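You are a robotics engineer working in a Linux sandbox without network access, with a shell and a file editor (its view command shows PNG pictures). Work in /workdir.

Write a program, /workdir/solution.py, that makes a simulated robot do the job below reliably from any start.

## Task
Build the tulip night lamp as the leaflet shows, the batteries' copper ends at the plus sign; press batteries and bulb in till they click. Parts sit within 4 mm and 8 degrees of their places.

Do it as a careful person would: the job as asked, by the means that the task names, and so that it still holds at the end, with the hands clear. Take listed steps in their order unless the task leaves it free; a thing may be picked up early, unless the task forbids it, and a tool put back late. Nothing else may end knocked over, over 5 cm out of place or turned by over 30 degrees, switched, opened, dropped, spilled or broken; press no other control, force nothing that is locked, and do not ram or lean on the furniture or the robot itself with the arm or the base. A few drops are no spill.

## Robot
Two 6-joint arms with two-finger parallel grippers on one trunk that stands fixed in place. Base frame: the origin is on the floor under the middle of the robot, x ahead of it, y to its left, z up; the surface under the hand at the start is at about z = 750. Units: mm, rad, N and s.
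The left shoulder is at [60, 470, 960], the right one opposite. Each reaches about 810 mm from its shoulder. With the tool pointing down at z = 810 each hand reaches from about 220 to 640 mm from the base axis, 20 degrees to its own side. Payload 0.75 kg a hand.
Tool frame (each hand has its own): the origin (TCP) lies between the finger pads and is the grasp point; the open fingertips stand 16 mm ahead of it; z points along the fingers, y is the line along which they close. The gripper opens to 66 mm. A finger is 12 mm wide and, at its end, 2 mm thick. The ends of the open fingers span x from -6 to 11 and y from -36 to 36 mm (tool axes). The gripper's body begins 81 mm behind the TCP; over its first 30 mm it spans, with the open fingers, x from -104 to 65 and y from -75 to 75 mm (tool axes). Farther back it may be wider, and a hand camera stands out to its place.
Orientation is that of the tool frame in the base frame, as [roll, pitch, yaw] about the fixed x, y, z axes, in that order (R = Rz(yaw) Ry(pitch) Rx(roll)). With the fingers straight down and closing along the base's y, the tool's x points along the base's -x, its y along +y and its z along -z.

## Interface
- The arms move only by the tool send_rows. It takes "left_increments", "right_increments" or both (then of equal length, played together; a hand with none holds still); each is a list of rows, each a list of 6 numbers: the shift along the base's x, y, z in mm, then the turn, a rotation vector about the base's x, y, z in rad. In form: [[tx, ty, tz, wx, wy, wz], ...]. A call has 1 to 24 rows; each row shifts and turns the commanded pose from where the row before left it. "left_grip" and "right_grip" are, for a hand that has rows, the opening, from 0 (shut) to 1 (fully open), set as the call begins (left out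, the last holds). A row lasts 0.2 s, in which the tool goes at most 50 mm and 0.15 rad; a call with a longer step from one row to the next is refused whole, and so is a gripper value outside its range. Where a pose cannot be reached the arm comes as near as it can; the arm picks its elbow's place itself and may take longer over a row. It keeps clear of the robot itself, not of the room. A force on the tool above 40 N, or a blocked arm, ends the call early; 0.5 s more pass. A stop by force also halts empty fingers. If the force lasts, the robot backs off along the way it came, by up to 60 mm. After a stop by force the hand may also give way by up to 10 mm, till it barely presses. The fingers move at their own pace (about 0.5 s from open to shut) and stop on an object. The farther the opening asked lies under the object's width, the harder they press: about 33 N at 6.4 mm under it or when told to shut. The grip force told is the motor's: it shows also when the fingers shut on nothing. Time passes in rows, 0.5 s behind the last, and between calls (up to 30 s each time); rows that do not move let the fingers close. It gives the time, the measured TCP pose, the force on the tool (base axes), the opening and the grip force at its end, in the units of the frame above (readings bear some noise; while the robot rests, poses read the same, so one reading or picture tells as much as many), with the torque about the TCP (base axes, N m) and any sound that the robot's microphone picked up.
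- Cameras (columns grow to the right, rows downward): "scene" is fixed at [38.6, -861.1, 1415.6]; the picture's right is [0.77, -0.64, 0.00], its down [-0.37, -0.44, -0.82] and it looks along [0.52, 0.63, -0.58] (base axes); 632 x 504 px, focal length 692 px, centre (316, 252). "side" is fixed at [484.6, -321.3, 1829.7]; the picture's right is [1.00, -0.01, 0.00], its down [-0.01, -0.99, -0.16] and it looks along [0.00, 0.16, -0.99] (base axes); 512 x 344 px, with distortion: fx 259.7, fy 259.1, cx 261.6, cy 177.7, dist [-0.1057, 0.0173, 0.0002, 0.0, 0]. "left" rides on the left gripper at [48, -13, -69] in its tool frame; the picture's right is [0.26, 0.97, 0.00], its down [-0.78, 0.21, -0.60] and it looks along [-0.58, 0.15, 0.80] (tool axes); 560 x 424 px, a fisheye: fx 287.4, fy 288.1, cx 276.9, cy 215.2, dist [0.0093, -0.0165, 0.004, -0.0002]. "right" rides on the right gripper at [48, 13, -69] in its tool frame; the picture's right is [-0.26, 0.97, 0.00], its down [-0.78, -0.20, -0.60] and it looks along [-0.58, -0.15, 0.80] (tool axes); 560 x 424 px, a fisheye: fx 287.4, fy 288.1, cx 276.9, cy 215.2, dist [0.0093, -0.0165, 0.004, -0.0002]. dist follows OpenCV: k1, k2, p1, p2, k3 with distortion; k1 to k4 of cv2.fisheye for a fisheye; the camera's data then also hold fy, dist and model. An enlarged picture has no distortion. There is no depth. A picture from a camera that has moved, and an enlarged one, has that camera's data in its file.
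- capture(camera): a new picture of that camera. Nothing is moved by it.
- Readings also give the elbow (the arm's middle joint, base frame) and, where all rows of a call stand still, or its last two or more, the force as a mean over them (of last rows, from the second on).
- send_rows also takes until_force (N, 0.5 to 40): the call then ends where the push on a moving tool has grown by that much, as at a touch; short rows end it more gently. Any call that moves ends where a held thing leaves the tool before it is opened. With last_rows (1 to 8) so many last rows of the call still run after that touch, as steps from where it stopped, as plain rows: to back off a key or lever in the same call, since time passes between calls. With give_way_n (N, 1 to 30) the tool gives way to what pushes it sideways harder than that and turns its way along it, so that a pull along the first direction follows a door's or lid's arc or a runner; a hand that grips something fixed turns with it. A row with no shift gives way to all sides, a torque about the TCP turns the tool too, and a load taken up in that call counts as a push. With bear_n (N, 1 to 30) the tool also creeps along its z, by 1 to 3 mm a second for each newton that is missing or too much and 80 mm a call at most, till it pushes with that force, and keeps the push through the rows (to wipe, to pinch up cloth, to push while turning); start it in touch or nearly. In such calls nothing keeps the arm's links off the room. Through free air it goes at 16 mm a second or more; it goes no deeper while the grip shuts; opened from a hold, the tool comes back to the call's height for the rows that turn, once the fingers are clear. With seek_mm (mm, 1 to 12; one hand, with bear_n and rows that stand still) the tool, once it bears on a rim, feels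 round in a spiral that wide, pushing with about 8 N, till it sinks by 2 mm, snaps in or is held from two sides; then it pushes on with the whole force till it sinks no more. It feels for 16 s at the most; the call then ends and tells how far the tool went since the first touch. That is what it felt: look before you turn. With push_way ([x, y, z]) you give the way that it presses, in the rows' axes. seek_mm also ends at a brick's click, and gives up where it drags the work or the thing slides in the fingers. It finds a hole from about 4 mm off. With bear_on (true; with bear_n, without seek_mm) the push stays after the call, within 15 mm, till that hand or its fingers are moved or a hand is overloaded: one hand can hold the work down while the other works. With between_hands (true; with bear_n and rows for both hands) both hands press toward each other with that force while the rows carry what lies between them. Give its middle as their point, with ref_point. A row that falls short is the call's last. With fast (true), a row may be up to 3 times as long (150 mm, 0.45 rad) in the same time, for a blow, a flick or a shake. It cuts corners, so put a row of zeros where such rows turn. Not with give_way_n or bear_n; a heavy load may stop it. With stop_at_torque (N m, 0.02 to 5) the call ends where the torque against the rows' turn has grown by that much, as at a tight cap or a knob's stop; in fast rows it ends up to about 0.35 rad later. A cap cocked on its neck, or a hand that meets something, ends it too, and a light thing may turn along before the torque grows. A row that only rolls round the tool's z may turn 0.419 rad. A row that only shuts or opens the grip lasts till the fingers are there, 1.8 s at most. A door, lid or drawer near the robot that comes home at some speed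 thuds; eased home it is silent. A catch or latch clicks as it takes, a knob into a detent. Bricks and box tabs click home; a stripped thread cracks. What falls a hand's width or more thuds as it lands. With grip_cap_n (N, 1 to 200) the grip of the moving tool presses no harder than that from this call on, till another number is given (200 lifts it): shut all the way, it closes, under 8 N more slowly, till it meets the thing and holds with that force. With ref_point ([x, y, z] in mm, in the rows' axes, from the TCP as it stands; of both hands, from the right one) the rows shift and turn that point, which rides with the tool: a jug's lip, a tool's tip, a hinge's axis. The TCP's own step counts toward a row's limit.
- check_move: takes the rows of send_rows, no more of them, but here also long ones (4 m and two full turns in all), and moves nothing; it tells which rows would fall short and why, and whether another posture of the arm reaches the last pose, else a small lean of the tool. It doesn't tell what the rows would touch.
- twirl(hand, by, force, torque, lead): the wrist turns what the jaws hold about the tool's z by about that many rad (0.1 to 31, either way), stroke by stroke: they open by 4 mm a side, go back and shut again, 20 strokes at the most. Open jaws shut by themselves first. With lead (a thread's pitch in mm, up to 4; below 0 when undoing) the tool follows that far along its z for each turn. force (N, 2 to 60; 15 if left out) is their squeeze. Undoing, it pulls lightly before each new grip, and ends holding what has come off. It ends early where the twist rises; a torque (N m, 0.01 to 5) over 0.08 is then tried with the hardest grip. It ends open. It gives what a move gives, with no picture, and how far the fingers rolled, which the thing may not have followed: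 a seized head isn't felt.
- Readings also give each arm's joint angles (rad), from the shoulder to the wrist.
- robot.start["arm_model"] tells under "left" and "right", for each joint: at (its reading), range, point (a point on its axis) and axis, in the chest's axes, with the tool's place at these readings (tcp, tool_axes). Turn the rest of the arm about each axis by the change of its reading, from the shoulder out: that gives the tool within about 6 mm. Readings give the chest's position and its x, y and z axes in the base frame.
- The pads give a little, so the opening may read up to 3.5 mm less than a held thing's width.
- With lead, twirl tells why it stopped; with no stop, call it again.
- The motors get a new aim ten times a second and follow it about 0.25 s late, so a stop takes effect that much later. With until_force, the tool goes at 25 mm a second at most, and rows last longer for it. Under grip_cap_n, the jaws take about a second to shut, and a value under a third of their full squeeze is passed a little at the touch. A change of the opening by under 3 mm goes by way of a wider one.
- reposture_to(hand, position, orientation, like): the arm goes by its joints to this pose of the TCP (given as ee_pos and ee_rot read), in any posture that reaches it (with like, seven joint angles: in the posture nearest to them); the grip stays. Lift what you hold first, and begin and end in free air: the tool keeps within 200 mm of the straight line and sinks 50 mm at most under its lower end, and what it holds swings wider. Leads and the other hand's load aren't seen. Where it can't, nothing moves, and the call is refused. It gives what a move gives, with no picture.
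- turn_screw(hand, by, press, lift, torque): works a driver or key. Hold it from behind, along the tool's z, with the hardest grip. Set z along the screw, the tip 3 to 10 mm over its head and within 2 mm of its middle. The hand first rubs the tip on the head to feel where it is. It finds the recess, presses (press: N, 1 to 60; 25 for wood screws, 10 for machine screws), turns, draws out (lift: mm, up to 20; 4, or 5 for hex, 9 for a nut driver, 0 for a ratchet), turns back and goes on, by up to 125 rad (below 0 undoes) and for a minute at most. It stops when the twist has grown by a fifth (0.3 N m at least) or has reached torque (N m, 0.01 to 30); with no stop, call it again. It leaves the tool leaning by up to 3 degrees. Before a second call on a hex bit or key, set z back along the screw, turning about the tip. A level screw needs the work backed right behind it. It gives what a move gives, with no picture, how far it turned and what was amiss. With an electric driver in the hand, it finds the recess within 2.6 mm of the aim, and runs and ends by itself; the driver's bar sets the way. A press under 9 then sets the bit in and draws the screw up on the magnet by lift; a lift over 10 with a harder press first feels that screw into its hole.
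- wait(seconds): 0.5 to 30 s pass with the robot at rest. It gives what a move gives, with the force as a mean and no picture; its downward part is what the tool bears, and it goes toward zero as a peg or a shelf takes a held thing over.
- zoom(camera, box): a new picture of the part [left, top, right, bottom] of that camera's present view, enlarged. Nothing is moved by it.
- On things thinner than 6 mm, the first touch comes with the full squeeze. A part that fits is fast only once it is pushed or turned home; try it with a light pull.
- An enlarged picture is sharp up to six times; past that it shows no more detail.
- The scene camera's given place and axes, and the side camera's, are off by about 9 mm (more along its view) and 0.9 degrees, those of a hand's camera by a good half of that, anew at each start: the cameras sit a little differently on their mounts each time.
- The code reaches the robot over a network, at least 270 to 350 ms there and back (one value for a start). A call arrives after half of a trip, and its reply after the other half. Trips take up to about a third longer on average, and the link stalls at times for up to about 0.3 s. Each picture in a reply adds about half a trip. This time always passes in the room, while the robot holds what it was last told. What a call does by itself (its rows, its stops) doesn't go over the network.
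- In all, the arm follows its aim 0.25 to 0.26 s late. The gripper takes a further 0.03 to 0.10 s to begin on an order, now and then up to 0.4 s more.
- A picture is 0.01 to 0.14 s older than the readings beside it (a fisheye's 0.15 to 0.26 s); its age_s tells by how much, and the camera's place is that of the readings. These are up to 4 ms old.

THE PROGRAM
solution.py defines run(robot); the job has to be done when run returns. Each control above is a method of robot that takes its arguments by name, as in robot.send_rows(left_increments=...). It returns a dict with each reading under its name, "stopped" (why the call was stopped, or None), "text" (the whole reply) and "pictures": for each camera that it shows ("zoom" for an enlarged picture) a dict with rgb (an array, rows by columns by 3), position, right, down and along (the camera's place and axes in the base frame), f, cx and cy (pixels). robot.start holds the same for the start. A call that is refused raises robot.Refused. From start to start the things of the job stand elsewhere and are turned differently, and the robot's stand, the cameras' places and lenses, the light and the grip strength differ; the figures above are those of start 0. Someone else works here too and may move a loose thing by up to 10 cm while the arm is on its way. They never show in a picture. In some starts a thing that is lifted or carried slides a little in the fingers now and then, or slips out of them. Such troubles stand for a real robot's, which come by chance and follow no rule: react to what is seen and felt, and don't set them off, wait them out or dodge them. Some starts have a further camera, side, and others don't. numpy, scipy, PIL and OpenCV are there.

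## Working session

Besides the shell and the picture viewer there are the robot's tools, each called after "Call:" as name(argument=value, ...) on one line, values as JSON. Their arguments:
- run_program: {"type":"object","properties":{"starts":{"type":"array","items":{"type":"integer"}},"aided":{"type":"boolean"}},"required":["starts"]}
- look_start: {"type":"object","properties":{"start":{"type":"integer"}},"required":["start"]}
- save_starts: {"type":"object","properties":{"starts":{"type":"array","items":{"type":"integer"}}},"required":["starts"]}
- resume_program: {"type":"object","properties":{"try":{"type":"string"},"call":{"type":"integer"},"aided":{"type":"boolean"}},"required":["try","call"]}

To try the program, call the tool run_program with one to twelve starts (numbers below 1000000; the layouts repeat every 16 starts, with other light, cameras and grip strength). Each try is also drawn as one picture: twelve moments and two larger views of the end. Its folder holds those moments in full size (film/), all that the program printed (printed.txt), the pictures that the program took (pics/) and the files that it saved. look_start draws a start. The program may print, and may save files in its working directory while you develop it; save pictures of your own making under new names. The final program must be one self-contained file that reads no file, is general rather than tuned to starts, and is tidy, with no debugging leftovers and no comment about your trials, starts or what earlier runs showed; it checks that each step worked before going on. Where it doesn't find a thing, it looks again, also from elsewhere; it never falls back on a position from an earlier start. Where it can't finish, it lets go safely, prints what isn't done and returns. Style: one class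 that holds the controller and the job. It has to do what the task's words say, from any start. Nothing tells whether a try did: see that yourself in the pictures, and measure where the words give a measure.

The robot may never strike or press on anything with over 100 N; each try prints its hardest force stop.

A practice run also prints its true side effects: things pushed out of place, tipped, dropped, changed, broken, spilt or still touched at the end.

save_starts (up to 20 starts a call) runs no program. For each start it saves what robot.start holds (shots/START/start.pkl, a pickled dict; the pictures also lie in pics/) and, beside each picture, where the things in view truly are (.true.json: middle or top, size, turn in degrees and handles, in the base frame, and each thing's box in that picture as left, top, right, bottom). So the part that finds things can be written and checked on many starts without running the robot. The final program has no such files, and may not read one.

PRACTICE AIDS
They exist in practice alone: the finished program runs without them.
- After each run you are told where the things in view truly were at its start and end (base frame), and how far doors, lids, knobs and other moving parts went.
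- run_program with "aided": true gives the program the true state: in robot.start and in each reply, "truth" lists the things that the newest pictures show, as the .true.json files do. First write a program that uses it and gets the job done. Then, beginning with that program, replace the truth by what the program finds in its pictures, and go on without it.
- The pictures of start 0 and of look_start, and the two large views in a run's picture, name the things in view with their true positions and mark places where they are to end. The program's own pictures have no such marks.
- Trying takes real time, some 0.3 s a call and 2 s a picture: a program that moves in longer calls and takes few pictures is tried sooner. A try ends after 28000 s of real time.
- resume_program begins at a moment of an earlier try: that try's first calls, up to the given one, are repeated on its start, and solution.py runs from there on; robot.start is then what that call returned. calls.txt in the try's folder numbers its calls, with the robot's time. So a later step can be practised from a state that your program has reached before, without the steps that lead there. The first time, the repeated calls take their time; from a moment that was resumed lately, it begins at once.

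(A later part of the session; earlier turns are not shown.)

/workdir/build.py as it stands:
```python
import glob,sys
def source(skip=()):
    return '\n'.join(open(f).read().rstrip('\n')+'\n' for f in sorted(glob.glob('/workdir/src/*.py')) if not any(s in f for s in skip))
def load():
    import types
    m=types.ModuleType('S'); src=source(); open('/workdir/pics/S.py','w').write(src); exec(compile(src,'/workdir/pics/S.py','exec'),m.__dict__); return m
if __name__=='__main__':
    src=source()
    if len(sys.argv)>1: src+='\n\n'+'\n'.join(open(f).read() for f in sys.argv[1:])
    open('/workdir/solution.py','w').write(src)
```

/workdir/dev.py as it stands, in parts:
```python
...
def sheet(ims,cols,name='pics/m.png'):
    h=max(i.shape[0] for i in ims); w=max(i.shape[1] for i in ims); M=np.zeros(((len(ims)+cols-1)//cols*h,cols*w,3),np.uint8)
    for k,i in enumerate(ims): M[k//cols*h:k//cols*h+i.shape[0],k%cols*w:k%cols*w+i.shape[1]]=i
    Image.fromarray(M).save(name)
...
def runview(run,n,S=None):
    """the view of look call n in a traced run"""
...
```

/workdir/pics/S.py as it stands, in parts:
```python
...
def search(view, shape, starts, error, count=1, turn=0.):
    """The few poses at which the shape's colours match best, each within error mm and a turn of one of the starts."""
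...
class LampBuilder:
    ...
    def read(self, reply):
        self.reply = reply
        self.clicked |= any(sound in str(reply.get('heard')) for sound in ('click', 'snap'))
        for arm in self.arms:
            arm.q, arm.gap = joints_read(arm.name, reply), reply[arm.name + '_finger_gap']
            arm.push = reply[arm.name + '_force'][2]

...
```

Call:
run_program(starts=[40,32,38,42,39,45,34,36,37,46,47,33], aided=true)

```text
start 40: the program ran to its end; ended at 1229 s after 521 calls; force stops 0; side effects: none; picture: runs/023_start40/film.png
truly, at the start (base frame, mm): wooden lamp foot middle [512.0, -204.0, 771.0], turned 125.0 degrees; green moss deck middle [416.0, -406.0, 770.0], turned 44.0 degrees; pink chenille tulip middle [478.0, 115.0, 810.0], turned -90.0 degrees; pink chenille tulip middle [478.0, 40.0, 810.0], turned -90.0 degrees; pink chenille tulip middle [478.0, -35.0, 810.0], turned -90.0 degrees; clear dome middle [528.0, -593.0, 842.0], turned -162.0 degrees; pink bow ring middle [357.0, 114.0, 765.0], turned 124.0 degrees; teal battery middle [455.0, 173.0, 757.0], turned 180.0 degrees; teal battery middle [372.0, -189.0, 757.0], turned 108.0 degrees; plug-in bulb middle [543.0, -28.0, 757.0], turned 106.0 degrees; tulip board middle [435.0, 40.0, 764.0], turned -90.0 degrees; green floral tape roll middle [610.0, 295.0, 756.0], turned -90.0 degrees
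truly, at the end (base frame, mm): wooden lamp foot middle [512.0, -203.0, 771.0], turned 125.0 degrees; green moss deck middle [512.0, -202.0, 792.0], turned 6.0 degrees; pink chenille tulip middle [534.0, -212.0, 839.0], turned -49.0 degrees; pink chenille tulip middle [506.0, -181.0, 839.0], turned -136.0 degrees; pink chenille tulip middle [499.0, -213.0, 839.0], turned -134.0 degrees; clear dome middle [514.0, -202.0, 869.0], turned -120.0 degrees; pink bow ring middle [517.0, -200.0, 935.0], turned 126.0 degrees; teal battery middle [529.0, -191.0, 770.0], turned 125.0 degrees; teal battery middle [495.0, -216.0, 770.0], turned 125.0 degrees; plug-in bulb middle [512.0, -202.0, 815.0], turned 179.0 degrees; dome board middle [448.0, -488.0, 754.0], turned -92.0 degrees; spare glue stick middle [575.0, 420.0, 753.0], turned -86.0 degrees
truly, parts that move: glue gun trigger turns from 0 (shut) to 22 (open) degrees: -0 at the start, -0 to -0 on the way, -0 at the end

start 32: the program ran to its end; ended at 1085 s after 485 calls; force stops 0; side effects: none; picture: runs/023_start32/film.png
truly, at the start (base frame, mm): wooden lamp foot middle [574.0, -199.0, 771.0], turned -176.0 degrees; green moss deck middle [432.0, -387.0, 770.0], turned -43.0 degrees; pink chenille tulip middle [469.0, 109.0, 810.0], turned -85.0 degrees; pink chenille tulip middle [476.0, 34.0, 810.0], turned -85.0 degrees; pink chenille tulip middle [483.0, -40.0, 810.0], turned -85.0 degrees; clear dome middle [485.0, -574.0, 842.0], turned -80.0 degrees; pink bow ring middle [578.0, -63.0, 757.0], turned 49.0 degrees; teal battery middle [376.0, 168.0, 757.0], turned 165.0 degrees; teal battery middle [416.0, -211.0, 757.0], turned 26.0 degrees; plug-in bulb middle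 [341.0, -239.0, 757.0], turned 136.0 degrees; tulip board middle [434.0, 30.0, 764.0], turned -85.0 degrees
truly, at the end (base frame, mm): wooden lamp foot middle [574.0, -199.0, 771.0], turned -176.0 degrees; green moss deck middle [573.0, -198.0, 792.0], turned -55.0 degrees; pink chenille tulip middle [586.0, -190.0, 839.0], turned -133.0 degrees; pink chenille tulip middle [576.0, -223.0, 839.0], turned -73.0 degrees; pink chenille tulip middle [557.0, -192.0, 839.0], turned -137.0 degrees; clear dome middle [427.0, -274.0, 838.0], turned -33.0 degrees; pink bow ring middle [400.0, 4.0, 765.0], turned -1.0 degrees; teal battery middle [573.0, -178.0, 770.0], turned -177.0 degrees; teal battery middle [575.0, -220.0, 769.0], turned -177.0 degrees; plug-in bulb middle [574.0, -198.0, 814.0], turned -172.0 degrees; dome board middle [476.0, -487.0, 754.0], turned -91.0 degrees; spare glue stick middle [575.0, 420.0, 753.0], turned -86.0 degrees
truly, parts that move: glue gun trigger turns from 0 (shut) to 22 (open) degrees: -0 at the start, -0 to -0 on the way, -0 at the end; glue gun switch turns from -12 (shut) to 12 (open) degrees: 12 at the start, 12 to 12 on the way, 12 at the end
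Stopped: the lamp is out of sight. Not in the lamp: dome, ring.

start 38: the program ran to its end; ended at 1422 s after 651 calls; force stops 1, the hardest at 40 N; side effects: none; picture: runs/023_start38/film.png
truly, at the start (base frame, mm): wooden lamp foot middle [566.0, -191.0, 771.0], turned -90.0 degrees; green moss deck middle [591.0, -357.0, 767.0], turned -29.0 degrees; pink chenille tulip middle [440.0, 97.0, 810.0], turned -86.0 degrees; pink chenille tulip middle [446.0, 22.0, 810.0], turned -86.0 degrees; pink chenille tulip middle [451.0, -53.0, 810.0], turned -86.0 degrees; clear dome middle [397.0, -516.0, 842.0], turned -95.0 degrees; pink bow ring middle [417.0, -152.0, 757.0], turned 142.0 degrees; teal battery middle [582.0, -16.0, 757.0], turned -71.0 degrees; teal battery middle [423.0, 227.0, 757.0], turned -47.0 degrees; plug-in bulb middle [399.0, 13.0, 765.0], turned -12.0 degrees; tulip board middle [403.0, 19.0, 764.0], turned -86.0 degrees
truly, at the end (base frame, mm): wooden lamp foot middle [566.0, -191.0, 771.0], turned -90.0 degrees; green moss deck middle [567.0, -191.0, 792.0], turned 30.0 degrees; pink chenille tulip middle [584.0, -195.0, 839.0], turned -60.0 degrees; pink chenille tulip middle [555.0, -170.0, 839.0], turned -143.0 degrees; pink chenille tulip middle [553.0, -207.0, 839.0], turned -84.0 degrees; clear dome middle [566.0, -191.0, 869.0], turned -30.0 degrees; pink bow ring middle [562.0, -191.0, 935.0], turned -89.0 degrees; teal battery middle [587.0, -191.0, 769.0], turned -90.0 degrees; teal battery middle [545.0, -191.0, 769.0], turned -89.0 degrees; plug-in bulb middle [567.0, -191.0, 814.0], turned 44.0 degrees; dome board middle [465.0, -449.0, 754.0], turned -89.0 degrees
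truly, parts that move: glue gun trigger turns from 0 (shut) to 22 (open) degrees: -0 at the start, -0 to -0 on the way, -0 at the end; glue gun switch turns from -12 (shut) to 12 (open) degrees: 12 at the start, 12 to 12 on the way, 12 at the end

start 42: the program ran to its end; ended at 866 s after 384 calls; force stops 0; side effects: none; picture: runs/023_start42/film.png
truly, at the start (base frame, mm): wooden lamp foot middle [585.0, -230.0, 771.0], turned -99.0 degrees; green moss deck middle [411.0, -416.0, 770.0], turned 80.0 degrees; pink chenille tulip middle [478.0, 65.0, 810.0], turned -90.0 degrees; pink chenille tulip middle [478.0, -10.0, 810.0], turned -90.0 degrees; pink chenille tulip middle [478.0, -85.0, 810.0], turned -90.0 degrees; clear dome middle [582.0, -571.0, 840.0], turned 101.0 degrees; pink bow ring middle [374.0, 137.0, 757.0], turned 67.0 degrees; teal battery middle [557.0, 22.0, 757.0], turned -94.0 degrees; teal battery middle [389.0, -199.0, 757.0], turned 72.0 degrees; plug-in bulb middle [433.0, -252.0, 757.0], turned 0.0 degrees; tulip board middle [435.0, -10.0, 764.0], turned -90.0 degrees; dome board middle [472.0, -499.0, 754.0], turned -87.0 degrees; night lamp leaflet middle [804.0, -160.0, 926.0], turned -91.0 degrees; green floral tape roll middle [610.0, 245.0, 756.0], turned -90.0 degrees
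truly, at the end (base frame, mm): wooden lamp foot middle [585.0, -230.0, 771.0], turned -99.0 degrees; green moss deck middle [585.0, -229.0, 792.0], turned 142.0 degrees; pink chenille tulip middle [602.0, -235.0, 839.0], turned -112.0 degrees; pink chenille tulip middle [580.0, -213.0, 839.0], turned -145.0 degrees; pink chenille tulip middle [569.0, -242.0, 839.0], turned -88.0 degrees; clear dome middle [411.0, 15.0, 852.0], turned 109.0 degrees; pink bow ring middle [374.0, 137.0, 757.0], turned 67.0 degrees; teal battery middle [564.0, -226.0, 770.0], turned -100.0 degrees; teal battery middle [606.0, -233.0, 769.0], turned -99.0 degrees; plug-in bulb middle [585.0, -229.0, 814.0], turned -177.0 degrees; dome board middle [472.0, -499.0, 754.0], turned -87.0 degrees; spare glue stick middle [575.0, 370.0, 753.0], turned -86.0 degrees
Stopped: the lamp is out of sight. Not in the lamp: dome, ring.

start 39: the program ran to its end; ended at 926 s after 423 calls; force stops 0; side effects: none; picture: runs/023_start39/film.png
truly, at the start (base frame, mm): wooden lamp foot middle [495.0, -137.0, 771.0], turned -180.0 degrees; green moss deck middle [327.0, -336.0, 770.0], turned -157.0 degrees; pink chenille tulip middle [340.0, 116.0, 810.0], turned -91.0 degrees; pink chenille tulip middle [339.0, 41.0, 810.0], turned -91.0 degrees; pink chenille tulip middle [338.0, -34.0, 810.0], turned -91.0 degrees; clear dome middle [545.0, -305.0, 834.0], turned 91.0 degrees; pink bow ring middle [344.0, -136.0, 757.0], turned 0.0 degrees; teal battery middle [281.0, -6.0, 765.0], turned -91.0 degrees; teal battery middle [384.0, 307.0, 757.0], turned -145.0 degrees; plug-in bulb middle [355.0, -227.0, 761.0], turned 13.0 degrees; tulip board middle [297.0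, 41.0, 764.0], turned -91.0 degrees; dome board middle [334.0, -389.0, 754.0], turned -96.0 degrees
truly, at the end (base frame, mm): wooden lamp foot middle [494.0, -137.0, 771.0], turned -180.0 degrees; green moss deck middle [494.0, -137.0, 792.0], turned -59.0 degrees; pink chenille tulip middle [515.0, -125.0, 839.0], turned -94.0 degrees; pink chenille tulip middle [480.0, -127.0, 839.0], turned -115.0 degrees; pink chenille tulip middle [494.0, -153.0, 839.0], turned -60.0 degrees; clear dome middle [493.0, -137.0, 869.0], turned 113.0 degrees; pink bow ring middle [493.0, -133.0, 935.0], turned -180.0 degrees; teal battery middle [494.0, -158.0, 769.0], turned -180.0 degrees; teal battery middle [494.0, -116.0, 769.0], turned 179.0 degrees; plug-in bulb middle [494.0, -137.0, 814.0], turned 74.0 degrees; dome board middle [334.0, -390.0, 754.0], turned -96.0 degrees; spare glue stick middle [475.0, 470.0, 753.0], turned -86.0 degrees; green floral tape roll middle [510.0, 345.0, 756.0], turned -90.0 degrees; pliers middle [548.0, 448.0, 758.0], turned -80.0 degrees

start 45: the program ran to its end; ended at 1337 s after 575 calls; force stops 0; side effects: none; picture: runs/023_start45/film.png
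truly, at the start (base frame, mm): wooden lamp foot middle [438.0, -123.0, 771.0], turned -96.0 degrees; green moss deck middle [330.0, -308.0, 770.0], turned 140.0 degrees; pink chenille tulip middle [342.0, 237.0, 810.0], turned -87.0 degrees; pink chenille tulip middle [346.0, 162.0, 810.0], turned -87.0 degrees; pink chenille tulip middle [350.0, 87.0, 810.0], turned -87.0 degrees; clear dome middle [514.0, -315.0, 839.0], turned 177.0 degrees; pink bow ring middle [254.0, -22.0, 757.0], turned 13.0 degrees; teal battery middle [356.0, -15.0, 757.0], turned -37.0 degrees; teal battery middle [286.0, 211.0, 765.0], turned -163.0 degrees; plug-in bulb middle [397.0, 122.0, 761.0], turned -49.0 degrees; dome board middle [386.0, -399.0, 754.0], turned -93.0 degrees; tulip board middle [303.0, 160.0, 764.0], turned -87.0 degrees; night lamp leaflet middle [732.0, 8.0, 926.0], turned -87.0 degrees; lilac pipe cleaner middle [762.0, -214.0, 778.0]; lilac pipe cleaner middle [762.0, -211.0, 768.0]; lilac pipe cleaner middle [766.0, -209.0, 774.0]
truly, at the end (base frame, mm): wooden lamp foot middle [438.0, -123.0, 771.0], turned -95.0 degrees; green moss deck middle [438.0, -121.0, 792.0], turned 145.0 degrees; pink chenille tulip middle [462.0, -124.0, 839.0], turned -18.0 degrees; pink chenille tulip middle [425.0, -103.0, 839.0], turned -164.0 degrees; pink chenille tulip middle [431.0, -139.0, 839.0], turned -91.0 degrees; clear dome middle [440.0, -120.0, 875.0], turned -149.0 degrees; pink bow ring middle [440.0, -6.0, 757.0], turned -63.0 degrees; teal battery middle [459.0, -124.0, 770.0], turned -96.0 degrees; teal battery middle [417.0, -121.0, 769.0], turned -96.0 degrees; plug-in bulb middle [438.0, -121.0, 814.0], turned 50.0 degrees; tulip board middle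 [302.0, 160.0, 764.0], turned -86.0 degrees; dome board middle [386.0, -399.0, 754.0], turned -93.0 degrees
          ^^^^^^^^^^^^^^^^^^^^^^^^^^^^
Exception: dev abort

start 34: the program ran to its end; ended at 1033 s after 457 calls; force stops 0; side effects: none; picture: runs/023_start34/film.png
truly, at the start (base frame, mm): wooden lamp foot middle [489.0, -175.0, 771.0], turned -88.0 degrees; green moss deck middle [461.0, -371.0, 770.0], turned -113.0 degrees; pink chenille tulip middle [462.0, 117.0, 810.0], turned -87.0 degrees; pink chenille tulip middle [466.0, 42.0, 810.0], turned -87.0 degrees; pink chenille tulip middle [469.0, -33.0, 810.0], turned -87.0 degrees; clear dome middle [452.0, -523.0, 842.0], turned 63.0 degrees; pink bow ring middle [356.0, -162.0, 757.0], turned 1.0 degrees; teal battery middle [411.0, 173.0, 762.0], turned -102.0 degrees; teal battery middle [412.0, 242.0, 757.0], turned -13.0 degrees; plug-in bulb middle [589.0, -319.0, 757.0], turned 134.0 degrees; tulip board middle [423.0, 40.0, 764.0], turned -87.0 degrees
truly, at the end (base frame, mm): wooden lamp foot middle [489.0, -174.0, 771.0], turned -88.0 degrees; green moss deck middle [489.0, -174.0, 792.0], turned -87.0 degrees; pink chenille tulip middle [511.0, -170.0, 839.0], turned 158.0 degrees; pink chenille tulip middle [480.0, -162.0, 839.0], turned -142.0 degrees; pink chenille tulip middle [479.0, -194.0, 839.0], turned -69.0 degrees; clear dome middle [490.0, -173.0, 869.0], turned 108.0 degrees; pink bow ring middle [485.0, -173.0, 935.0], turned -87.0 degrees; teal battery middle [510.0, -173.0, 769.0], turned -88.0 degrees; teal battery middle [468.0, -175.0, 769.0], turned -88.0 degrees; plug-in bulb middle [489.0, -174.0, 815.0], turned -159.0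 degrees; dome board middle [451.0, -432.0, 754.0], turned -97.0 degrees; spare glue stick middle [575.0, 420.0, 753.0], turned -86.0 degrees

start 36: the program ran to its end; ended at 1014 s after 445 calls; force stops 0; side effects: none; picture: runs/023_start36/film.png
truly, at the start (base frame, mm): wooden lamp foot middle [292.0, -141.0, 771.0], turned -162.0 degrees; green moss deck middle [282.0, -330.0, 770.0], turned 128.0 degrees; pink chenille tulip middle [356.0, 172.0, 810.0], turned -87.0 degrees; pink chenille tulip middle [360.0, 97.0, 810.0], turned -87.0 degrees; pink chenille tulip middle [364.0, 22.0, 810.0], turned -87.0 degrees; clear dome middle [300.0, -516.0, 842.0], turned -6.0 degrees; pink bow ring middle [480.0, -157.0, 757.0], turned -94.0 degrees; teal battery middle [271.0, 212.0, 765.0], turned 58.0 degrees; teal battery middle [418.0, 82.0, 762.0], turned -11.0 degrees; plug-in bulb middle [286.0, 154.0, 765.0], turned 4.0 degrees; tulip board middle [318.0, 95.0, 764.0], turned -87.0 degrees; dome board middle [317.0, -404.0, 754.0], turned -92.0 degrees; green floral tape roll middle [510.0, 345.0, 756.0], turned -90.0 degrees
truly, at the end (base frame, mm): wooden lamp foot middle [292.0, -140.0, 771.0], turned -163.0 degrees; green moss deck middle [291.0, -140.0, 792.0], turned -162.0 degrees; pink chenille tulip middle [308.0, -127.0, 839.0], turned -149.0 degrees; pink chenille tulip middle [275.0, -138.0, 839.0], turned -126.0 degrees; pink chenille tulip middle [299.0, -156.0, 839.0], turned -41.0 degrees; clear dome middle [291.0, -140.0, 869.0], turned 55.0 degrees; pink bow ring middle [290.0, -136.0, 935.0], turned -160.0 degrees; teal battery middle [285.0, -120.0, 769.0], turned -163.0 degrees; teal battery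 middle [298.0, -160.0, 769.0], turned -163.0 degrees; plug-in bulb middle [291.0, -140.0, 814.0], turned -20.0 degrees; dome board middle [317.0, -404.0, 754.0], turned -92.0 degrees; spare glue stick middle [475.0, 470.0, 753.0], turned -86.0 degrees; green floral tape roll middle [510.0, 345.0, 756.0], turned -90.0 degrees; pliers middle [548.0, 448.0, 758.0], turned -80.0 degrees

start 37: the program ran to its end; ended at 1304 s after 575 calls; force stops 0; side effects: none; picture: runs/023_start37/film.png
truly, at the start (base frame, mm): wooden lamp foot middle [482.0, -217.0, 771.0], turned 79.0 degrees; green moss deck middle [416.0, -392.0, 770.0], turned 18.0 degrees; pink chenille tulip middle [343.0, 150.0, 810.0], turned -83.0 degrees; pink chenille tulip middle [353.0, 76.0, 810.0], turned -83.0 degrees; pink chenille tulip middle [363.0, 1.0, 810.0], turned -83.0 degrees; clear dome middle [460.0, -567.0, 841.0], turned -18.0 degrees; pink bow ring middle [286.0, -292.0, 757.0], turned -31.0 degrees; teal battery middle [251.0, -169.0, 757.0], turned -81.0 degrees; teal battery middle [412.0, 69.0, 762.0], turned 10.0 degrees; plug-in bulb middle [276.0, 160.0, 765.0], turned 87.0 degrees; tulip board middle [311.0, 70.0, 764.0], turned -83.0 degrees; dome board middle [357.0, -475.0, 754.0], turned -88.0 degrees; night lamp leaflet middle [721.0, -101.0, 926.0], turned -89.0 degrees
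truly, at the end (base frame, mm): wooden lamp foot middle [482.0, -217.0, 771.0], turned 79.0 degrees; green moss deck middle [481.0, -218.0, 792.0], turned 79.0 degrees; pink chenille tulip middle [497.0, -200.0, 839.0], turned -97.0 degrees; pink chenille tulip middle [492.0, -238.0, 839.0], turned -107.0 degrees; pink chenille tulip middle [465.0, -217.0, 839.0], turned -129.0 degrees; clear dome middle [481.0, -216.0, 869.0], turned 18.0 degrees; pink bow ring middle [485.0, -218.0, 935.0], turned 75.0 degrees; teal battery middle [462.0, -213.0, 769.0], turned 79.0 degrees; teal battery middle [503.0, -221.0, 769.0], turned 80.0 degrees; plug-in bulb middle [481.0, -218.0, 814.0], turned -128.0 degrees; dome board middle [357.0, -475.0, 754.0], turned -88.0 degrees; pliers middle [548.0, 398.0, 758.0], turned -80.0 degrees; green floral tape roll middle [510.0, 295.0, 756.0], turned -90.0 degrees
truly, parts that move: glue gun trigger turns from 0 (shut) to 22 (open) degrees: -0 at the start, -0 to -0 on the way, -0 at the end

start 46: the program ran to its end; ended at 1122 s after 508 calls; force stops 0; side effects: none; picture: runs/023_start46/film.png
truly, at the start (base frame, mm): wooden lamp foot middle [484.0, -58.0, 771.0], turned -87.0 degrees; green moss deck middle [416.0, -295.0, 770.0], turned 176.0 degrees; pink chenille tulip middle [414.0, 262.0, 810.0], turned -98.0 degrees; pink chenille tulip middle [404.0, 188.0, 810.0], turned -98.0 degrees; pink chenille tulip middle [393.0, 114.0, 810.0], turned -98.0 degrees; clear dome middle [391.0, -428.0, 842.0], turned 88.0 degrees; pink bow ring middle [554.0, 61.0, 757.0], turned -84.0 degrees; teal battery middle [393.0, 323.0, 762.0], turned 56.0 degrees; teal battery middle [323.0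, -123.0, 757.0], turned -134.0 degrees; plug-in bulb middle [373.0, -193.0, 765.0], turned 55.0 degrees; tulip board middle [362.0, 194.0, 764.0], turned -98.0 degrees; dome board middle [436.0, -328.0, 754.0], turned -99.0 degrees
truly, at the end (base frame, mm): wooden lamp foot middle [484.0, -58.0, 771.0], turned -87.0 degrees; green moss deck middle [483.0, -57.0, 792.0], turned 155.0 degrees; pink chenille tulip middle [507.0, -57.0, 839.0], turned -36.0 degrees; pink chenille tulip middle [470.0, -44.0, 839.0], turned -153.0 degrees; pink chenille tulip middle [472.0, -77.0, 839.0], turned -91.0 degrees; clear dome middle [484.0, -56.0, 869.0], turned 105.0 degrees; pink bow ring middle [480.0, -56.0, 935.0], turned -86.0 degrees; teal battery middle [463.0, -59.0, 769.0], turned -86.0 degrees; teal battery middle [505.0, -57.0, 769.0], turned -87.0 degrees; plug-in bulb middle [483.0, -57.0, 814.0], turned 75.0 degrees; dome board middle [436.0, -328.0, 754.0], turned -99.0 degrees; tulip board middle [360.0, 194.0, 764.0], turned -98.0 degrees; green floral tape roll middle [560.0, 445.0, 756.0], turned -90.0 degrees; spare glue stick middle [525.0, 570.0, 753.0], turned -86.0 degrees
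truly, parts that move: glue gun trigger turns from 0 (shut) to 22 (open) degrees: -0 at the start, -0 to -0 on the way, -0 at the end; glue gun switch turns from -12 (shut) to 12 (open) degrees: 12 at the start, 12 to 12 on the way, 12 at the end

start 47: the program ran to its end; ended at 1050 s after 459 calls; force stops 0; side effects: lamp tulip is still touched; picture: runs/023_start47/film.png
truly, at the start (base frame, mm): wooden lamp foot middle [344.0, -154.0, 771.0], turned 89.0 degrees; green moss deck middle [403.0, -367.0, 770.0], turned -83.0 degrees; pink chenille tulip middle [428.0, 165.0, 810.0], turned -90.0 degrees; pink chenille tulip middle [428.0, 90.0, 810.0], turned -90.0 degrees; pink chenille tulip middle [428.0, 15.0, 810.0], turned -90.0 degrees; clear dome middle [373.0, -506.0, 842.0], turned 87.0 degrees; pink bow ring middle [519.0, -102.0, 757.0], turned -39.0 degrees; teal battery middle [522.0, 60.0, 757.0], turned 67.0 degrees; teal battery middle [445.0, 246.0, 757.0], turned -138.0 degrees; plug-in bulb middle [416.0, 251.0, 757.0], turned -67.0 degrees; tulip board middle [385.0, 90.0, 764.0], turned -90.0 degrees; green floral tape roll middle [560.0, 345.0, 756.0], turned -90.0 degrees; night lamp leaflet middle [727.0, -39.0, 926.0], turned -89.0 degrees; spare glue stick middle [525.0, 470.0, 753.0], turned -86.0 degrees; pliers middle [598.0, 448.0, 758.0], turned -80.0 degrees; pink pipe cleaner flower middle [658.0, 180.0, 769.0], turned -84.0 degrees
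truly, at the end (base frame, mm): wooden lamp foot middle [344.0, -154.0, 771.0], turned 89.0 degrees; green moss deck middle [343.0, -155.0, 792.0], turned -30.0 degrees; pink chenille tulip middle [276.0, 437.0, 1053.0], turned -102.0 degrees; pink chenille tulip middle [394.0, -82.0, 851.0], turned 151.0 degrees; pink chenille tulip middle [354.0, -21.0, 851.0], turned 162.0 degrees; clear dome middle [373.0, -506.0, 842.0], turned 87.0 degrees; pink bow ring middle [535.0, -96.0, 757.0], turned -57.0 degrees; teal battery middle [323.0, -154.0, 769.0], turned 89.0 degrees; teal battery middle [365.0, -155.0, 770.0], turned 89.0 degrees; plug-in bulb middle [343.0, -155.0, 814.0], turned -167.0 degrees; tulip board middle [408.0, -74.0, 795.0], turned 123.0 degrees; spare glue stick middle [525.0, 470.0, 753.0], turned -86.0 degrees; dome board middle [413.0, -445.0, 754.0], turned -83.0 degrees; green floral tape roll middle [560.0, 345.0, 756.0], turned -90.0 degrees
          ^^^^^^^^^^^^^^^^^^^^^^^^^^^^
Exception: dev abort

start 33: the program ran to its end; ended at 813 s after 350 calls; force stops 0; side effects: night lamp leaflet is still touched; picture: runs/023_start33/film.png
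truly, at the start (base frame, mm): wooden lamp foot middle [492.0, -62.0, 771.0], turned 180.0 degrees; green moss deck middle [331.0, -147.0, 770.0], turned -23.0 degrees; pink chenille tulip middle [378.0, 215.0, 810.0], turned -90.0 degrees; pink chenille tulip middle [378.0, 140.0, 810.0], turned -90.0 degrees; pink chenille tulip middle [378.0, 65.0, 810.0], turned -90.0 degrees; clear dome middle [395.0, -330.0, 842.0], turned 0.0 degrees; pink bow ring middle [330.0, -39.0, 757.0], turned -3.0 degrees; teal battery middle [255.0, 229.0, 765.0], turned -150.0 degrees; teal battery middle [228.0, 53.0, 757.0], turned 73.0 degrees; plug-in bulb middle [392.0, 315.0, 757.0], turned -56.0 degrees; tulip board middle [335.0, 140.0, 764.0], turned -90.0 degrees; dome board middle [315.0, -268.0, 754.0], turned -89.0 degrees; green floral tape roll middle [510.0, 395.0, 756.0], turned -90.0 degrees; night lamp leaflet middle [710.0, 15.0, 926.0], turned -90.0 degrees
truly, at the end (base frame, mm): wooden lamp foot middle [491.0, -63.0, 771.0], turned -180.0 degrees; green moss deck middle [490.0, -62.0, 793.0], turned -60.0 degrees; pink chenille tulip middle [571.0, -90.0, 802.0], turned -29.0 degrees; pink chenille tulip middle [501.0, -41.0, 820.0], turned -51.0 degrees; pink chenille tulip middle [378.0, 65.0, 810.0], turned -90.0 degrees; clear dome middle [395.0, -330.0, 842.0], turned 0.0 degrees; pink bow ring middle [330.0, -39.0, 757.0], turned -3.0 degrees; teal battery middle [491.0, -42.0, 769.0], turned 179.0 degrees; teal battery middle [491.0, -84.0, 769.0], turned 180.0 degrees; plug-in bulb middle [489.0, -62.0, 814.0], turned 64.0 degrees; pink pipe cleaner flower middle [608.0, 230.0, 769.0], turned -84.0 degrees; yellow pipe cleaner flower middle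 [603.0, 331.0, 769.0], turned -86.0 degrees; bud vase middle [825.0, 265.0, 825.0], turned -90.0 degrees; night lamp leaflet middle [710.0, 13.0, 926.0], turned -90.0 degrees; green floral tape roll middle [510.0, 395.0, 756.0], turned -90.0 degrees; desk lamp switch middle [799.0, 468.0, 772.0], slid to -0.0 (shut 0.0, open 2.0)
truly, parts that move: desk lamp switch slides from 0 (shut) to 2 (open) mm: -0 at the start, -0 to -0 on the way, -0 at the end
 array to reduction operation minimum which has no identity
```

```bash
cd /workdir; grep -n "=== install tulip" -A75 runs/023_start47/log.txt | cut -c1-175 | head -120
```

```text
370:[352 852s] === install tulip
371-[355 860s] fit find tulip 0.91 moved [ 1.2  2.6 -1.8 -0.6  5.   0. ] vs [ 3.2  0.6 -1.5]
372-[357 868s] fit track tulip 0.91 moved [ 0.2 -3.7 -0.  -2.2 -0.2  0.2] vs [ 3.3 -1.1 -1.6]
373-[357 868s] plan tulip [430.9 163.4 756.2] left cost 1.4 final lean 45 gap 36
374-[358 874s]     mv l [ 45.2  -1.3   2.4  -2.5 -15.3  47.6] -> [432.9 164.4 888.2] F [ 0.7 -1.8  2.9] gap 35.9
375-[359 874s] fit track tulip 0.92 moved [ 0.3 -0.2  0.3 -0.1 -0.1  0. ] vs [ 3.6 -1.2 -1.3]
376-[360 877s]     mv l [ 1.7  0.8  0.2 -0.5 -2.1  0.4] -> [433.8 165.  887.5] F [ 0.5 -1.9  2.8] gap 35.9
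377-[361 878s]     mv l [ 2.1  1.4 -4.8  0.   0.   0. ] -> [436.  167.1 882.5] F [ 0.6 -1.9  3.1] gap 35.9
378-[362 880s]     mv l [ 0.4 -0.3 -9.5  0.   0.   0. ] -> [436.2 167.7 873. ] F [ 1.4 -1.6  1. ] gap 35.9
379-[363 881s]     mv l [ 0.2 -0.9 -9.5  0.   0.   0. ] -> [436.5 167.3 863.2] F [ 0.8 -1.3  2.3] gap 35.9
380-[364 883s]     mv l [-0.1 -0.5 -9.1  0.   0.   0. ] -> [436.7 167.2 854.1] F [ 1.  -0.8  1.4] gap 35.9
381-[365 886s]     mv l [0. 0. 0. 0. 0. 0.] -> [436.7 167.3 853.6] F [ 0.1 -0.3  3.8] gap 13.9
382-[366 888s]     mv l [ 2.6 -3.7 61.8 -1.6 -1.   0.3] -> [436.8 167.5 890.8] F [-1.   1.3 -5.9] gap 13.9
383-[367 888s] fit held tulip 0.71 moved [ 1.1 -0.1  0.3 -0.  -0.5 -0.1] vs [ 1.4 -2.  -1.8]
384-[367 888s] picked True
385-[368 896s]     mv l [ -84.8 -300.8   10.   -17.5    3.8  -98.8] -> [382.6 -65.7 997.6] F [-6.8  8.5 -4.1] gap 14.4
386-[369 900s]     mv l [ -84.8 -300.8   10.   -17.5    3.8  -98.8] -> [ 358.2 -135.7  930.2] F [ 1.2 -2.4  1.6] gap 14.3
387-[370 900s] fit track deck 0.33 moved [-1.2 -1.3  0.7 -0.  -0.   0. ] vs [ 2.1 -0.   1.7]
388-[370 900s] fit slid tulip 0.73 moved [ 12.5 -37.8   6.3 -23.5  -7.4   1.2] vs [ 1.6 -1.4 -4.4]
389-[371 906s]     mv l [-15.4  19.7  -2.8  25.4   6.1  -2.1] -> [ 345.7 -135.1  939.6] F [-2.5  2.9  0.5] gap 14.3
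390-[372 909s]     mv l [ -3.5  21.4 -16.9   7.4   1.    0.5] -> [ 337.9 -113.9  906.3] F [-1.7  1.8 -2.1] gap 14.2
391-[373 910s]     mv l [ 19.7 -24.6  15.2   0.    0.    0. ] -> [ 339.5 -114.9  917.1] F [-2.8  5.5 -0.3] gap 14.2
392-[374 911s]     mv l [ 17.3 -22.    4.4   0.    0.    0. ] -> [ 340.1 -114.8  917.7] F [-1.6  1.6 -0.4] gap 14.3
393-[375 912s]     mv l [ 16.7 -22.    3.8   0.    0.    0. ] -> [ 340.8 -115.   922.3] F [-2.8  4.6 -0.1] gap 14.3
394-[376 913s]     mv l [ 15.6 -21.2  -0.8   0.    0.    0. ] -> [ 340.9 -115.1  922.5] F [-1.7  5.4  0.3] gap 14.3
395-[377 914s]     mv l [ 15.5 -21.   -1.    0.    0.    0. ] -> [ 341.1 -115.   920.3] F [-2.8  4.4 -0.1] gap 14.3
396-[378 915s]     mv l [ 15.4 -21.3   1.2   0.    0.    0. ] -> [ 341.3 -115.5  921.3] F [-2.1  2.9  0.6] gap 14.3
397-[379 916s]     mv l [ 15.  -20.6   0.1   0.    0.    0. ] -> [ 341.4 -115.6  921.4] F [-1.6  2.8  0.1] gap 14.3
398-[380 917s]     mv l [ 14.8 -20.5   0.1   0.    0.    0. ] -> [ 342.7 -115.3  923.1] F [-1.4  2.7  0.9] gap 14.3
399-[381 918s]     mv l [ 13.4 -20.3  -1.6   0.    0.    0. ] -> [ 342.6 -115.1  921. ] F [-1.4  2.7  0.3] gap 14.3
400-[382 919s]     mv l [ 13.7 -20.8   0.5   0.    0.    0. ] -> [ 342.7 -115.   920.4] F [-1.5  2.7 -0.2] gap 14.3
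401-[383 921s]     mv l [-4.   7.3 50.2 -1.4 -0.7  0.2] -> [ 339.3 -107.9  945.6] F [ 0.6 -3.6 -2.9] gap 14.3
402-[384 925s]     mv l [  4.   -6.8 -47.3   1.5   0.3  -0.1] -> [ 341.6 -114.1  920.6] F [-1.6  1.5  0. ] gap 14.2
403-[385 925s] fit track deck 0.14 moved [-0.2 -5.1  1.4  0.  -0.   0. ] vs [ 3.1 -3.9  2.4]
404-[386 928s]     mv l [-8.6 16.1 78.1 -1.4 -0.6  0.3] -> [ 336.2 -100.8  964. ] F [ 1.1 -0.4 -2.9] gap 14.3
405-[387 934s]     mv l [-51.3 535.6  98.6  13.4  15.1  75.9] -> [ 392.   300.5 1098.4] F [ 5.8 -3.5  3.2] gap 14.3
406-[388 938s]     mv l [-51.3 535.6  98.6  13.4  15.1  75.9] -> [ 293.1  436.3 1095.5] F [ 4.6 -1.   1.9] gap 14.3
407-[389 941s]     mv r [  35.3  221.2 -203.8   20.1   -2.6    8.5] -> [ 328.9 -209.6  887.6] F [ 0.1 -0.1  2.9] gap 65.9
408-[390 941s] fit find lamp 0.84 moved [ 0.3  0.5  0.5 -0.2  0.1  0. ] vs [ 2.4 -0.1  0.5]
409-[391 947s]     mv r [-20.1 -25.   24.7   3.1 -30.4  41. ] -> [ 308.  -234.2  903.9] F [ 3.3  2.9 -1. ] gap 65.9
410-[392 947s] fit find deck 0.64 moved [-0.8 -0.4  0.1 -0.6  0.6 -2.5] vs [3.1 1.7 1.6]
411-[394 947s] fit detect deck 0.62 moved [ -4.1 -12.3  27.4  -5.6   4.   -1.2] vs [5.  4.4 1.3]
412-[395 952s]     mv r [ 18.3  18.4 -29.1   7.   11.4 -12.3] -> [ 326.1 -218.8  880.7] F [-4.  -2.   1.8] gap 65.9
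413-[396 952s] fit find deck 0.63 moved [ 0.2  0.2 -0.5  0.   0.  -3.1] vs [3.8 2.1 1. ]
414-[398 952s] fit detect deck 0.68 moved [ -5.1 -17.3  26.8   0.2   0.2  84.9] vs [3.2 1.6 0.8]
415-[399 960s]     mv r [-18.2  80.8 192.6 -40.6  14.7 -18.4] -> [ 302.5 -136.2 1070.2] F [-3.8 -5.6 -3.4] gap 4.3
416-[401 960s] fit detect deck 0.58 moved [12.9 11.  26.6 -0.   0.  89.5] vs [ 2.4 -0.4  0.6]
417-[402 964s]     mv r [ 35.3  -6.7  13.    4.7 -21.3  -3. ] -> [ 340.4 -140.  1069.1] F [4.3 6.  2.5] gap 4.3
418-[404 964s] fit detect deck 0.37 moved [-12.4  27.6  27.9   0.1  -0.2  27. ] vs [2.1 0.1 1.9]
419-[405 969s]     mv r [ -31.7 -190.7    3.2   -1.9   17.2   -4.4] -> [ 309.9 -327.5 1083.6] F [4.8 2.7 1.4] gap 4.3
420-[407 969s] fit detect deck 0.29 moved [ 8.9  3.5 19.7  0.5  1.4 42.2] vs [ 4.9  4.8 -6.3]
421-[408 973s]     mv r [ 31.4  -1.5  -8.3  -0.3 -16.8  -0.2] -> [ 340.  -331.3 1073.1] F [5.  2.  2.5] gap 4.3
422-[410 973s] fit detect deck 0.19 moved [-15.6  27.9  -8.4   0.1   0.4  69.6] vs [ 11.5  14.2 -34.4]
423-[411 978s]     mv r [ -29.5 -187.8    4.3    0.1   16.9   -8.6] -> [ 313.6 -517.5 1077.3] F [ 0.9  0.7 -2.6] gap 4.3
424-[413 978s] fit detect deck 0.11 moved [ 29.2 -21.5  -0.1   2.6  -1.1  32.6] vs [ 156.2 -703.3  -26.1]
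425-[414 978s] fit detect deck 0.15 moved [20.1 20.5 -3.2  0.1  0.5 -4.3] vs [ 28.5  -4.6 -29.2]
426-[415 982s]     mv r [ 25.8  -2.5  -5.9  -2.1 -15.4  -0.5] -> [ 339.8 -521.6 1074.5] F [ 5.4 -0.1  2.7] gap 4.3
427-[417 982s] fit detect deck 0.11 moved [ 11.3 -28.3  -5.9   1.1   0.6  82.4] vs [ 144.7 -710.1  -31.9]
428-[418 986s]     mv r [-21.6  38.2  -1.5  -1.9  18.3  18.1] -> [ 314.8 -482.3 1075.6] F [-3.8 -0.6 -3.5] gap 4.3
429-[420 986s] fit detect deck 0.48 moved [-4.7  8.2 23.6 -1.4  0.4 88.2] vs [ 3.4  4.8 -2.4]
430-[421 991s]     mv r [  7.1 -10.2   1.1  -0.2 -18.6 -32.5] -> [ 324.4 -492.2 1073.6] F [4.1 0.3 1.7] gap 4.3
431-[423 994s]     mv r [  2.9 124.8  -0.8   4.5  15.8   8.9] -> [ 322.8 -369.6 1075.7] F [-3.5 -1.5 -2.6] gap 4.3
432-[425 994s] fit detect deck 0.47 moved [ 7.8  3.2 14.7  1.1 -0.5 88.5] vs [  3.6   8.1 -11.3]
433-[426 998s]     mv r [ 27.4  68.6  -4.9  -0.4 -17.5  17.5] -> [ 350.2 -301.6 1069.7] F [1.2 0.6 3.3] gap 4.3
434-[428 998s] fit detect deck 0.00 moved [-16.2 -11.6 -30.1   0.    0.   81. ] vs [ 17.1 -23.3 -56.1]
435-[429 1002s]     mv r [-31.5 143.3   7.3   0.   17.1 -11.2] -> [ 318.  -161.7 1076.9] F [-3.6 -5.2 -3.9] gap 4.3
436-[431 1002s] fit detect deck 0.52 moved [12.6  9.5 26.6 -0.1  0.  89.7] vs [ 2.1 -0.4  0.6]
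437-[432 1006s]     mv r [ 27.8  36.    6.    3.8 -18.7  20.2] -> [ 349.6 -122.7 1067.8] F [4.5 5.9 2.3] gap 4.3
438-[434 1006s] fit detect deck 0.13 moved [-20.3  22.    2.1  -0.2  -0.   -2.9] vs [  0.4  -9.6 -23.9]
439-[435 1011s]     mv r [  0.9  33.5  -2.7   0.3  19.4 -47.8] -> [ 348.   -90.9 1078.1] F [-5.6 -7.8 -5.9] gap 4.3
440-[437 1011s] fit detect deck 0.37 moved [18.4 11.8 14.2  0.1  2.  90.1] vs [  2.   -4.9 -11.9]
441-[438 1016s]     mv r [  15.8 -128.     5.7    0.4  -20.3   42.8] -> [ 364.5 -214.8 1075.4] F [4.7 4.5 1.9] gap 4.3
442-[440 1016s] fit detect deck 0.08 moved [-16.4   3.   15.6  -2.4   0.7  73.2] vs [ 16.7 -24.  -10.4]
443-[441 1020s]     mv r [-74.3 -57.4  -1.9  -5.7  17.2  -6.6] -> [ 291.3 -271.6 1079.6] F [3.5 3.  0.9] gap 4.3
444-[443 1020s] fit detect deck 0.53 moved [ 9.   6.2 27.  -2.6  3.9  3.5] vs [5.5 2.8 1. ]
445-[444 1024s]     mv r [ 64.6 -49.   -4.3   0.3 -17.7  -7.2] -> [ 354.2 -320.7 1073.6] F [4.1 3.7 3. ] gap 4.3
```

View /workdir/runs/023_start47/film.png

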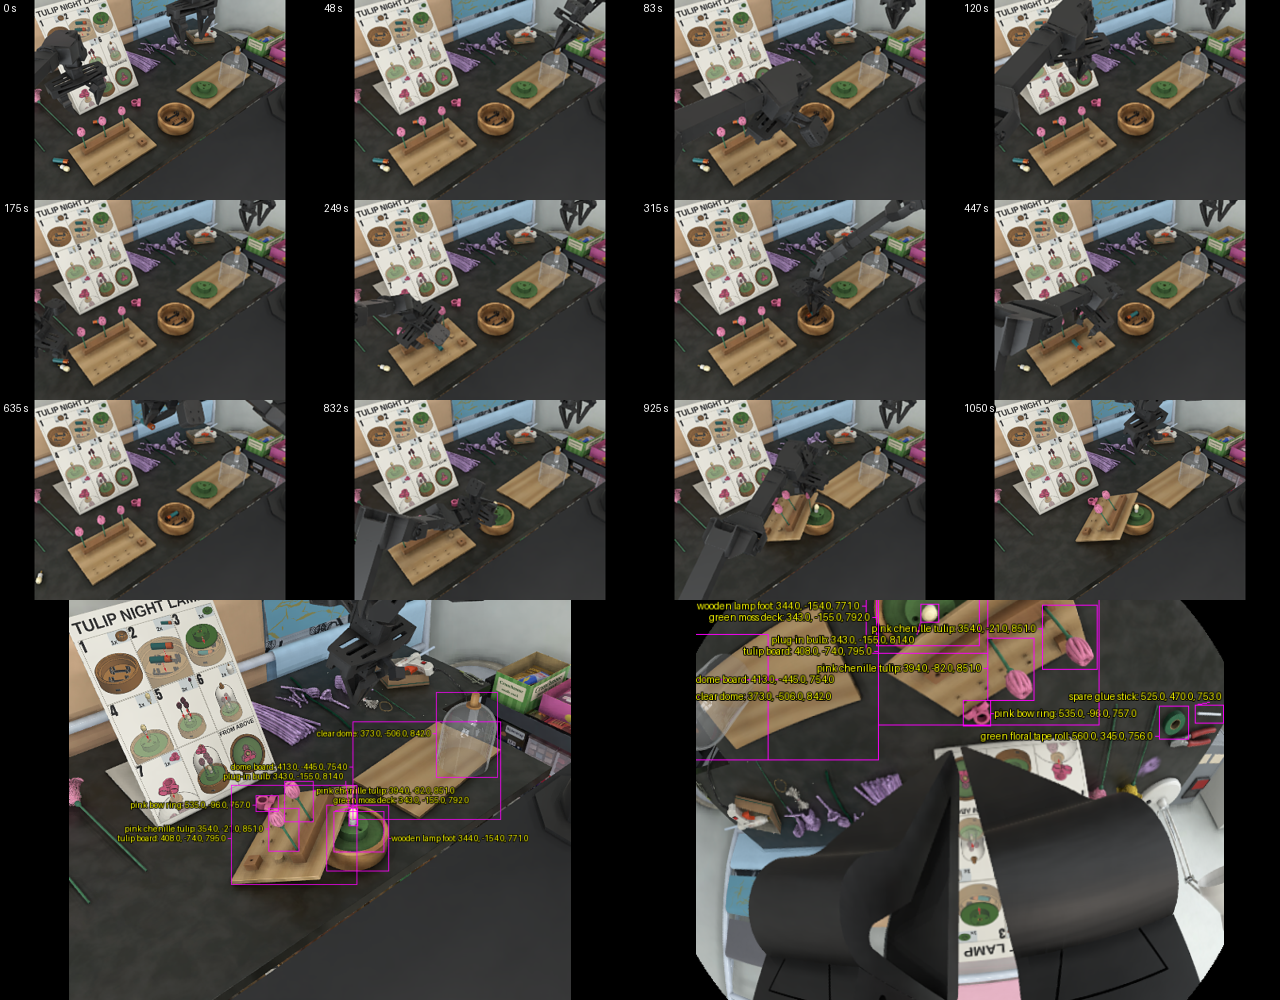

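```bash
cd /workdir; cat > l1.py <<'E'
import glob,re,sys,numpy as np
for f in sorted(glob.glob('runs/%s*/log.txt'%sys.argv[1])):
    L=open(f).read().split('\n'); out=[]
    for i,l in enumerate(L):
        if 'picked True' in l and (' %s '%sys.argv[2]) in L[i-1]:
            p=[np.array(re.search(r'-> \[(.*?)\]',x)[1].split(),float) for x in L[i-3:i-1] if '->' in x]
            if len(p)==2: out.append('%s %s F%s s%s gap%s'%(L[i-2].split()[3],(p[1]-p[0]).round(0),re.search(r'F \[(.*?)\]',L[i-2])[1].split()[2],L[i-1].split()[5],L[i-2].split()[-1]))
    print(f[9:16],' | '.join(out))
E
python3 l1.py 023 tulip; cat > v1.py <<'E'
from dev import *
run=sys.argv[1]; ims=[]
for n in map(int,sys.argv[2:]):
    im=cv2.resize(runview(run,n).rgb,(400,400)); cv2.putText(im,str(n),(4,14),0,.5,(255,255,0)); ims.append(im)
sheet(ims,4)
E
python3 v1.py 023_start47 357 359 367 370
```

```text
start32 r [ 1.  2. 40.] F-3.3 s0.88 gap14.4 | r [-1.  1. 42.] F-3.4 s0.89 gap14.5 | r [ 0.  1. 41.] F-3.3 s0.92 gap14.5
start33 l [ 1. -1. 43.] F-3.6 s0.85 gap14.4 | r [ 4.  2. 42.] F-3.4 s0.88 gap14.6
start34 r [-0. -1. 32.] F-3.2 s0.90 gap14.6 | r [ 0.  1. 38.] F-3.6 s0.84 gap14.1 | r [ 1. -0. 37.] F-3.5 s0.86 gap14.1
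start36 l [ 2. -0. 44.] F-4.1 s0.91 gap14.1 | r [-0.  1. 42.] F-3.2 s0.87 gap14.2 | r [ 1.  2. 43.] F-3.3 s0.91 gap14.5
start37 r [ 2.  0. 41.] F-2.8 s0.90 gap13.9 | r [-0. -1. 41.] F-3.1 s0.81 gap14.0 | r [ 0. -2. 42.] F-3.7 s0.92 gap14.0
start38 r [ 2. -0. 36.] F-3.3 s0.89 gap14.0 | r [ 0. -4. 34.] F-3.5 s0.86 gap14.2 | r [ 1.  1. 42.] F-2.7 s0.91 gap14.1 | r [-0. -1. 40.] F-4.4 s0.88 gap13.8
start39 r [ 2.  2. 39.] F-3.1 s0.82 gap14.2 | r [ 2.  2. 44.] F-1.5 s0.85 gap14.4 | r [ 0. -0. 41.] F-3.8 s0.84 gap14.2
start40 r [-2.  0. 35.] F-3.4 s0.89 gap13.9 | r [ 0.  2. 39.] F-3.2 s0.89 gap14.3 | r [-1.  2. 39.] F-3.6 s0.93 gap14.2
start42 r [ 0.  0. 36.] F-4. s0.82 gap14.4 | r [-1.  1. 38.] F-4.3 s0.91 gap14.3 | r [-2.  0. 39.] F-3.6 s0.92 gap14.3
start45 l [ 0.  0. 42.] F-4.5 s0.87 gap13.6 | l [-1. -0. 41.] F-4. s0.89 gap13.9 | r [ 2.  1. 39.] F-4.4 s0.92 gap13.9
start46 l [ 1.  1. 42.] F-3.8 s0.89 gap13.8 | l [-1.  2. 42.] F-3.8 s0.90 gap13.9 | r [ 2.  1. 40.] F-1.9 s0.88 gap14.1
start47 l [ 0.  0. 37.] F-5.9 s0.71 gap13.9
```

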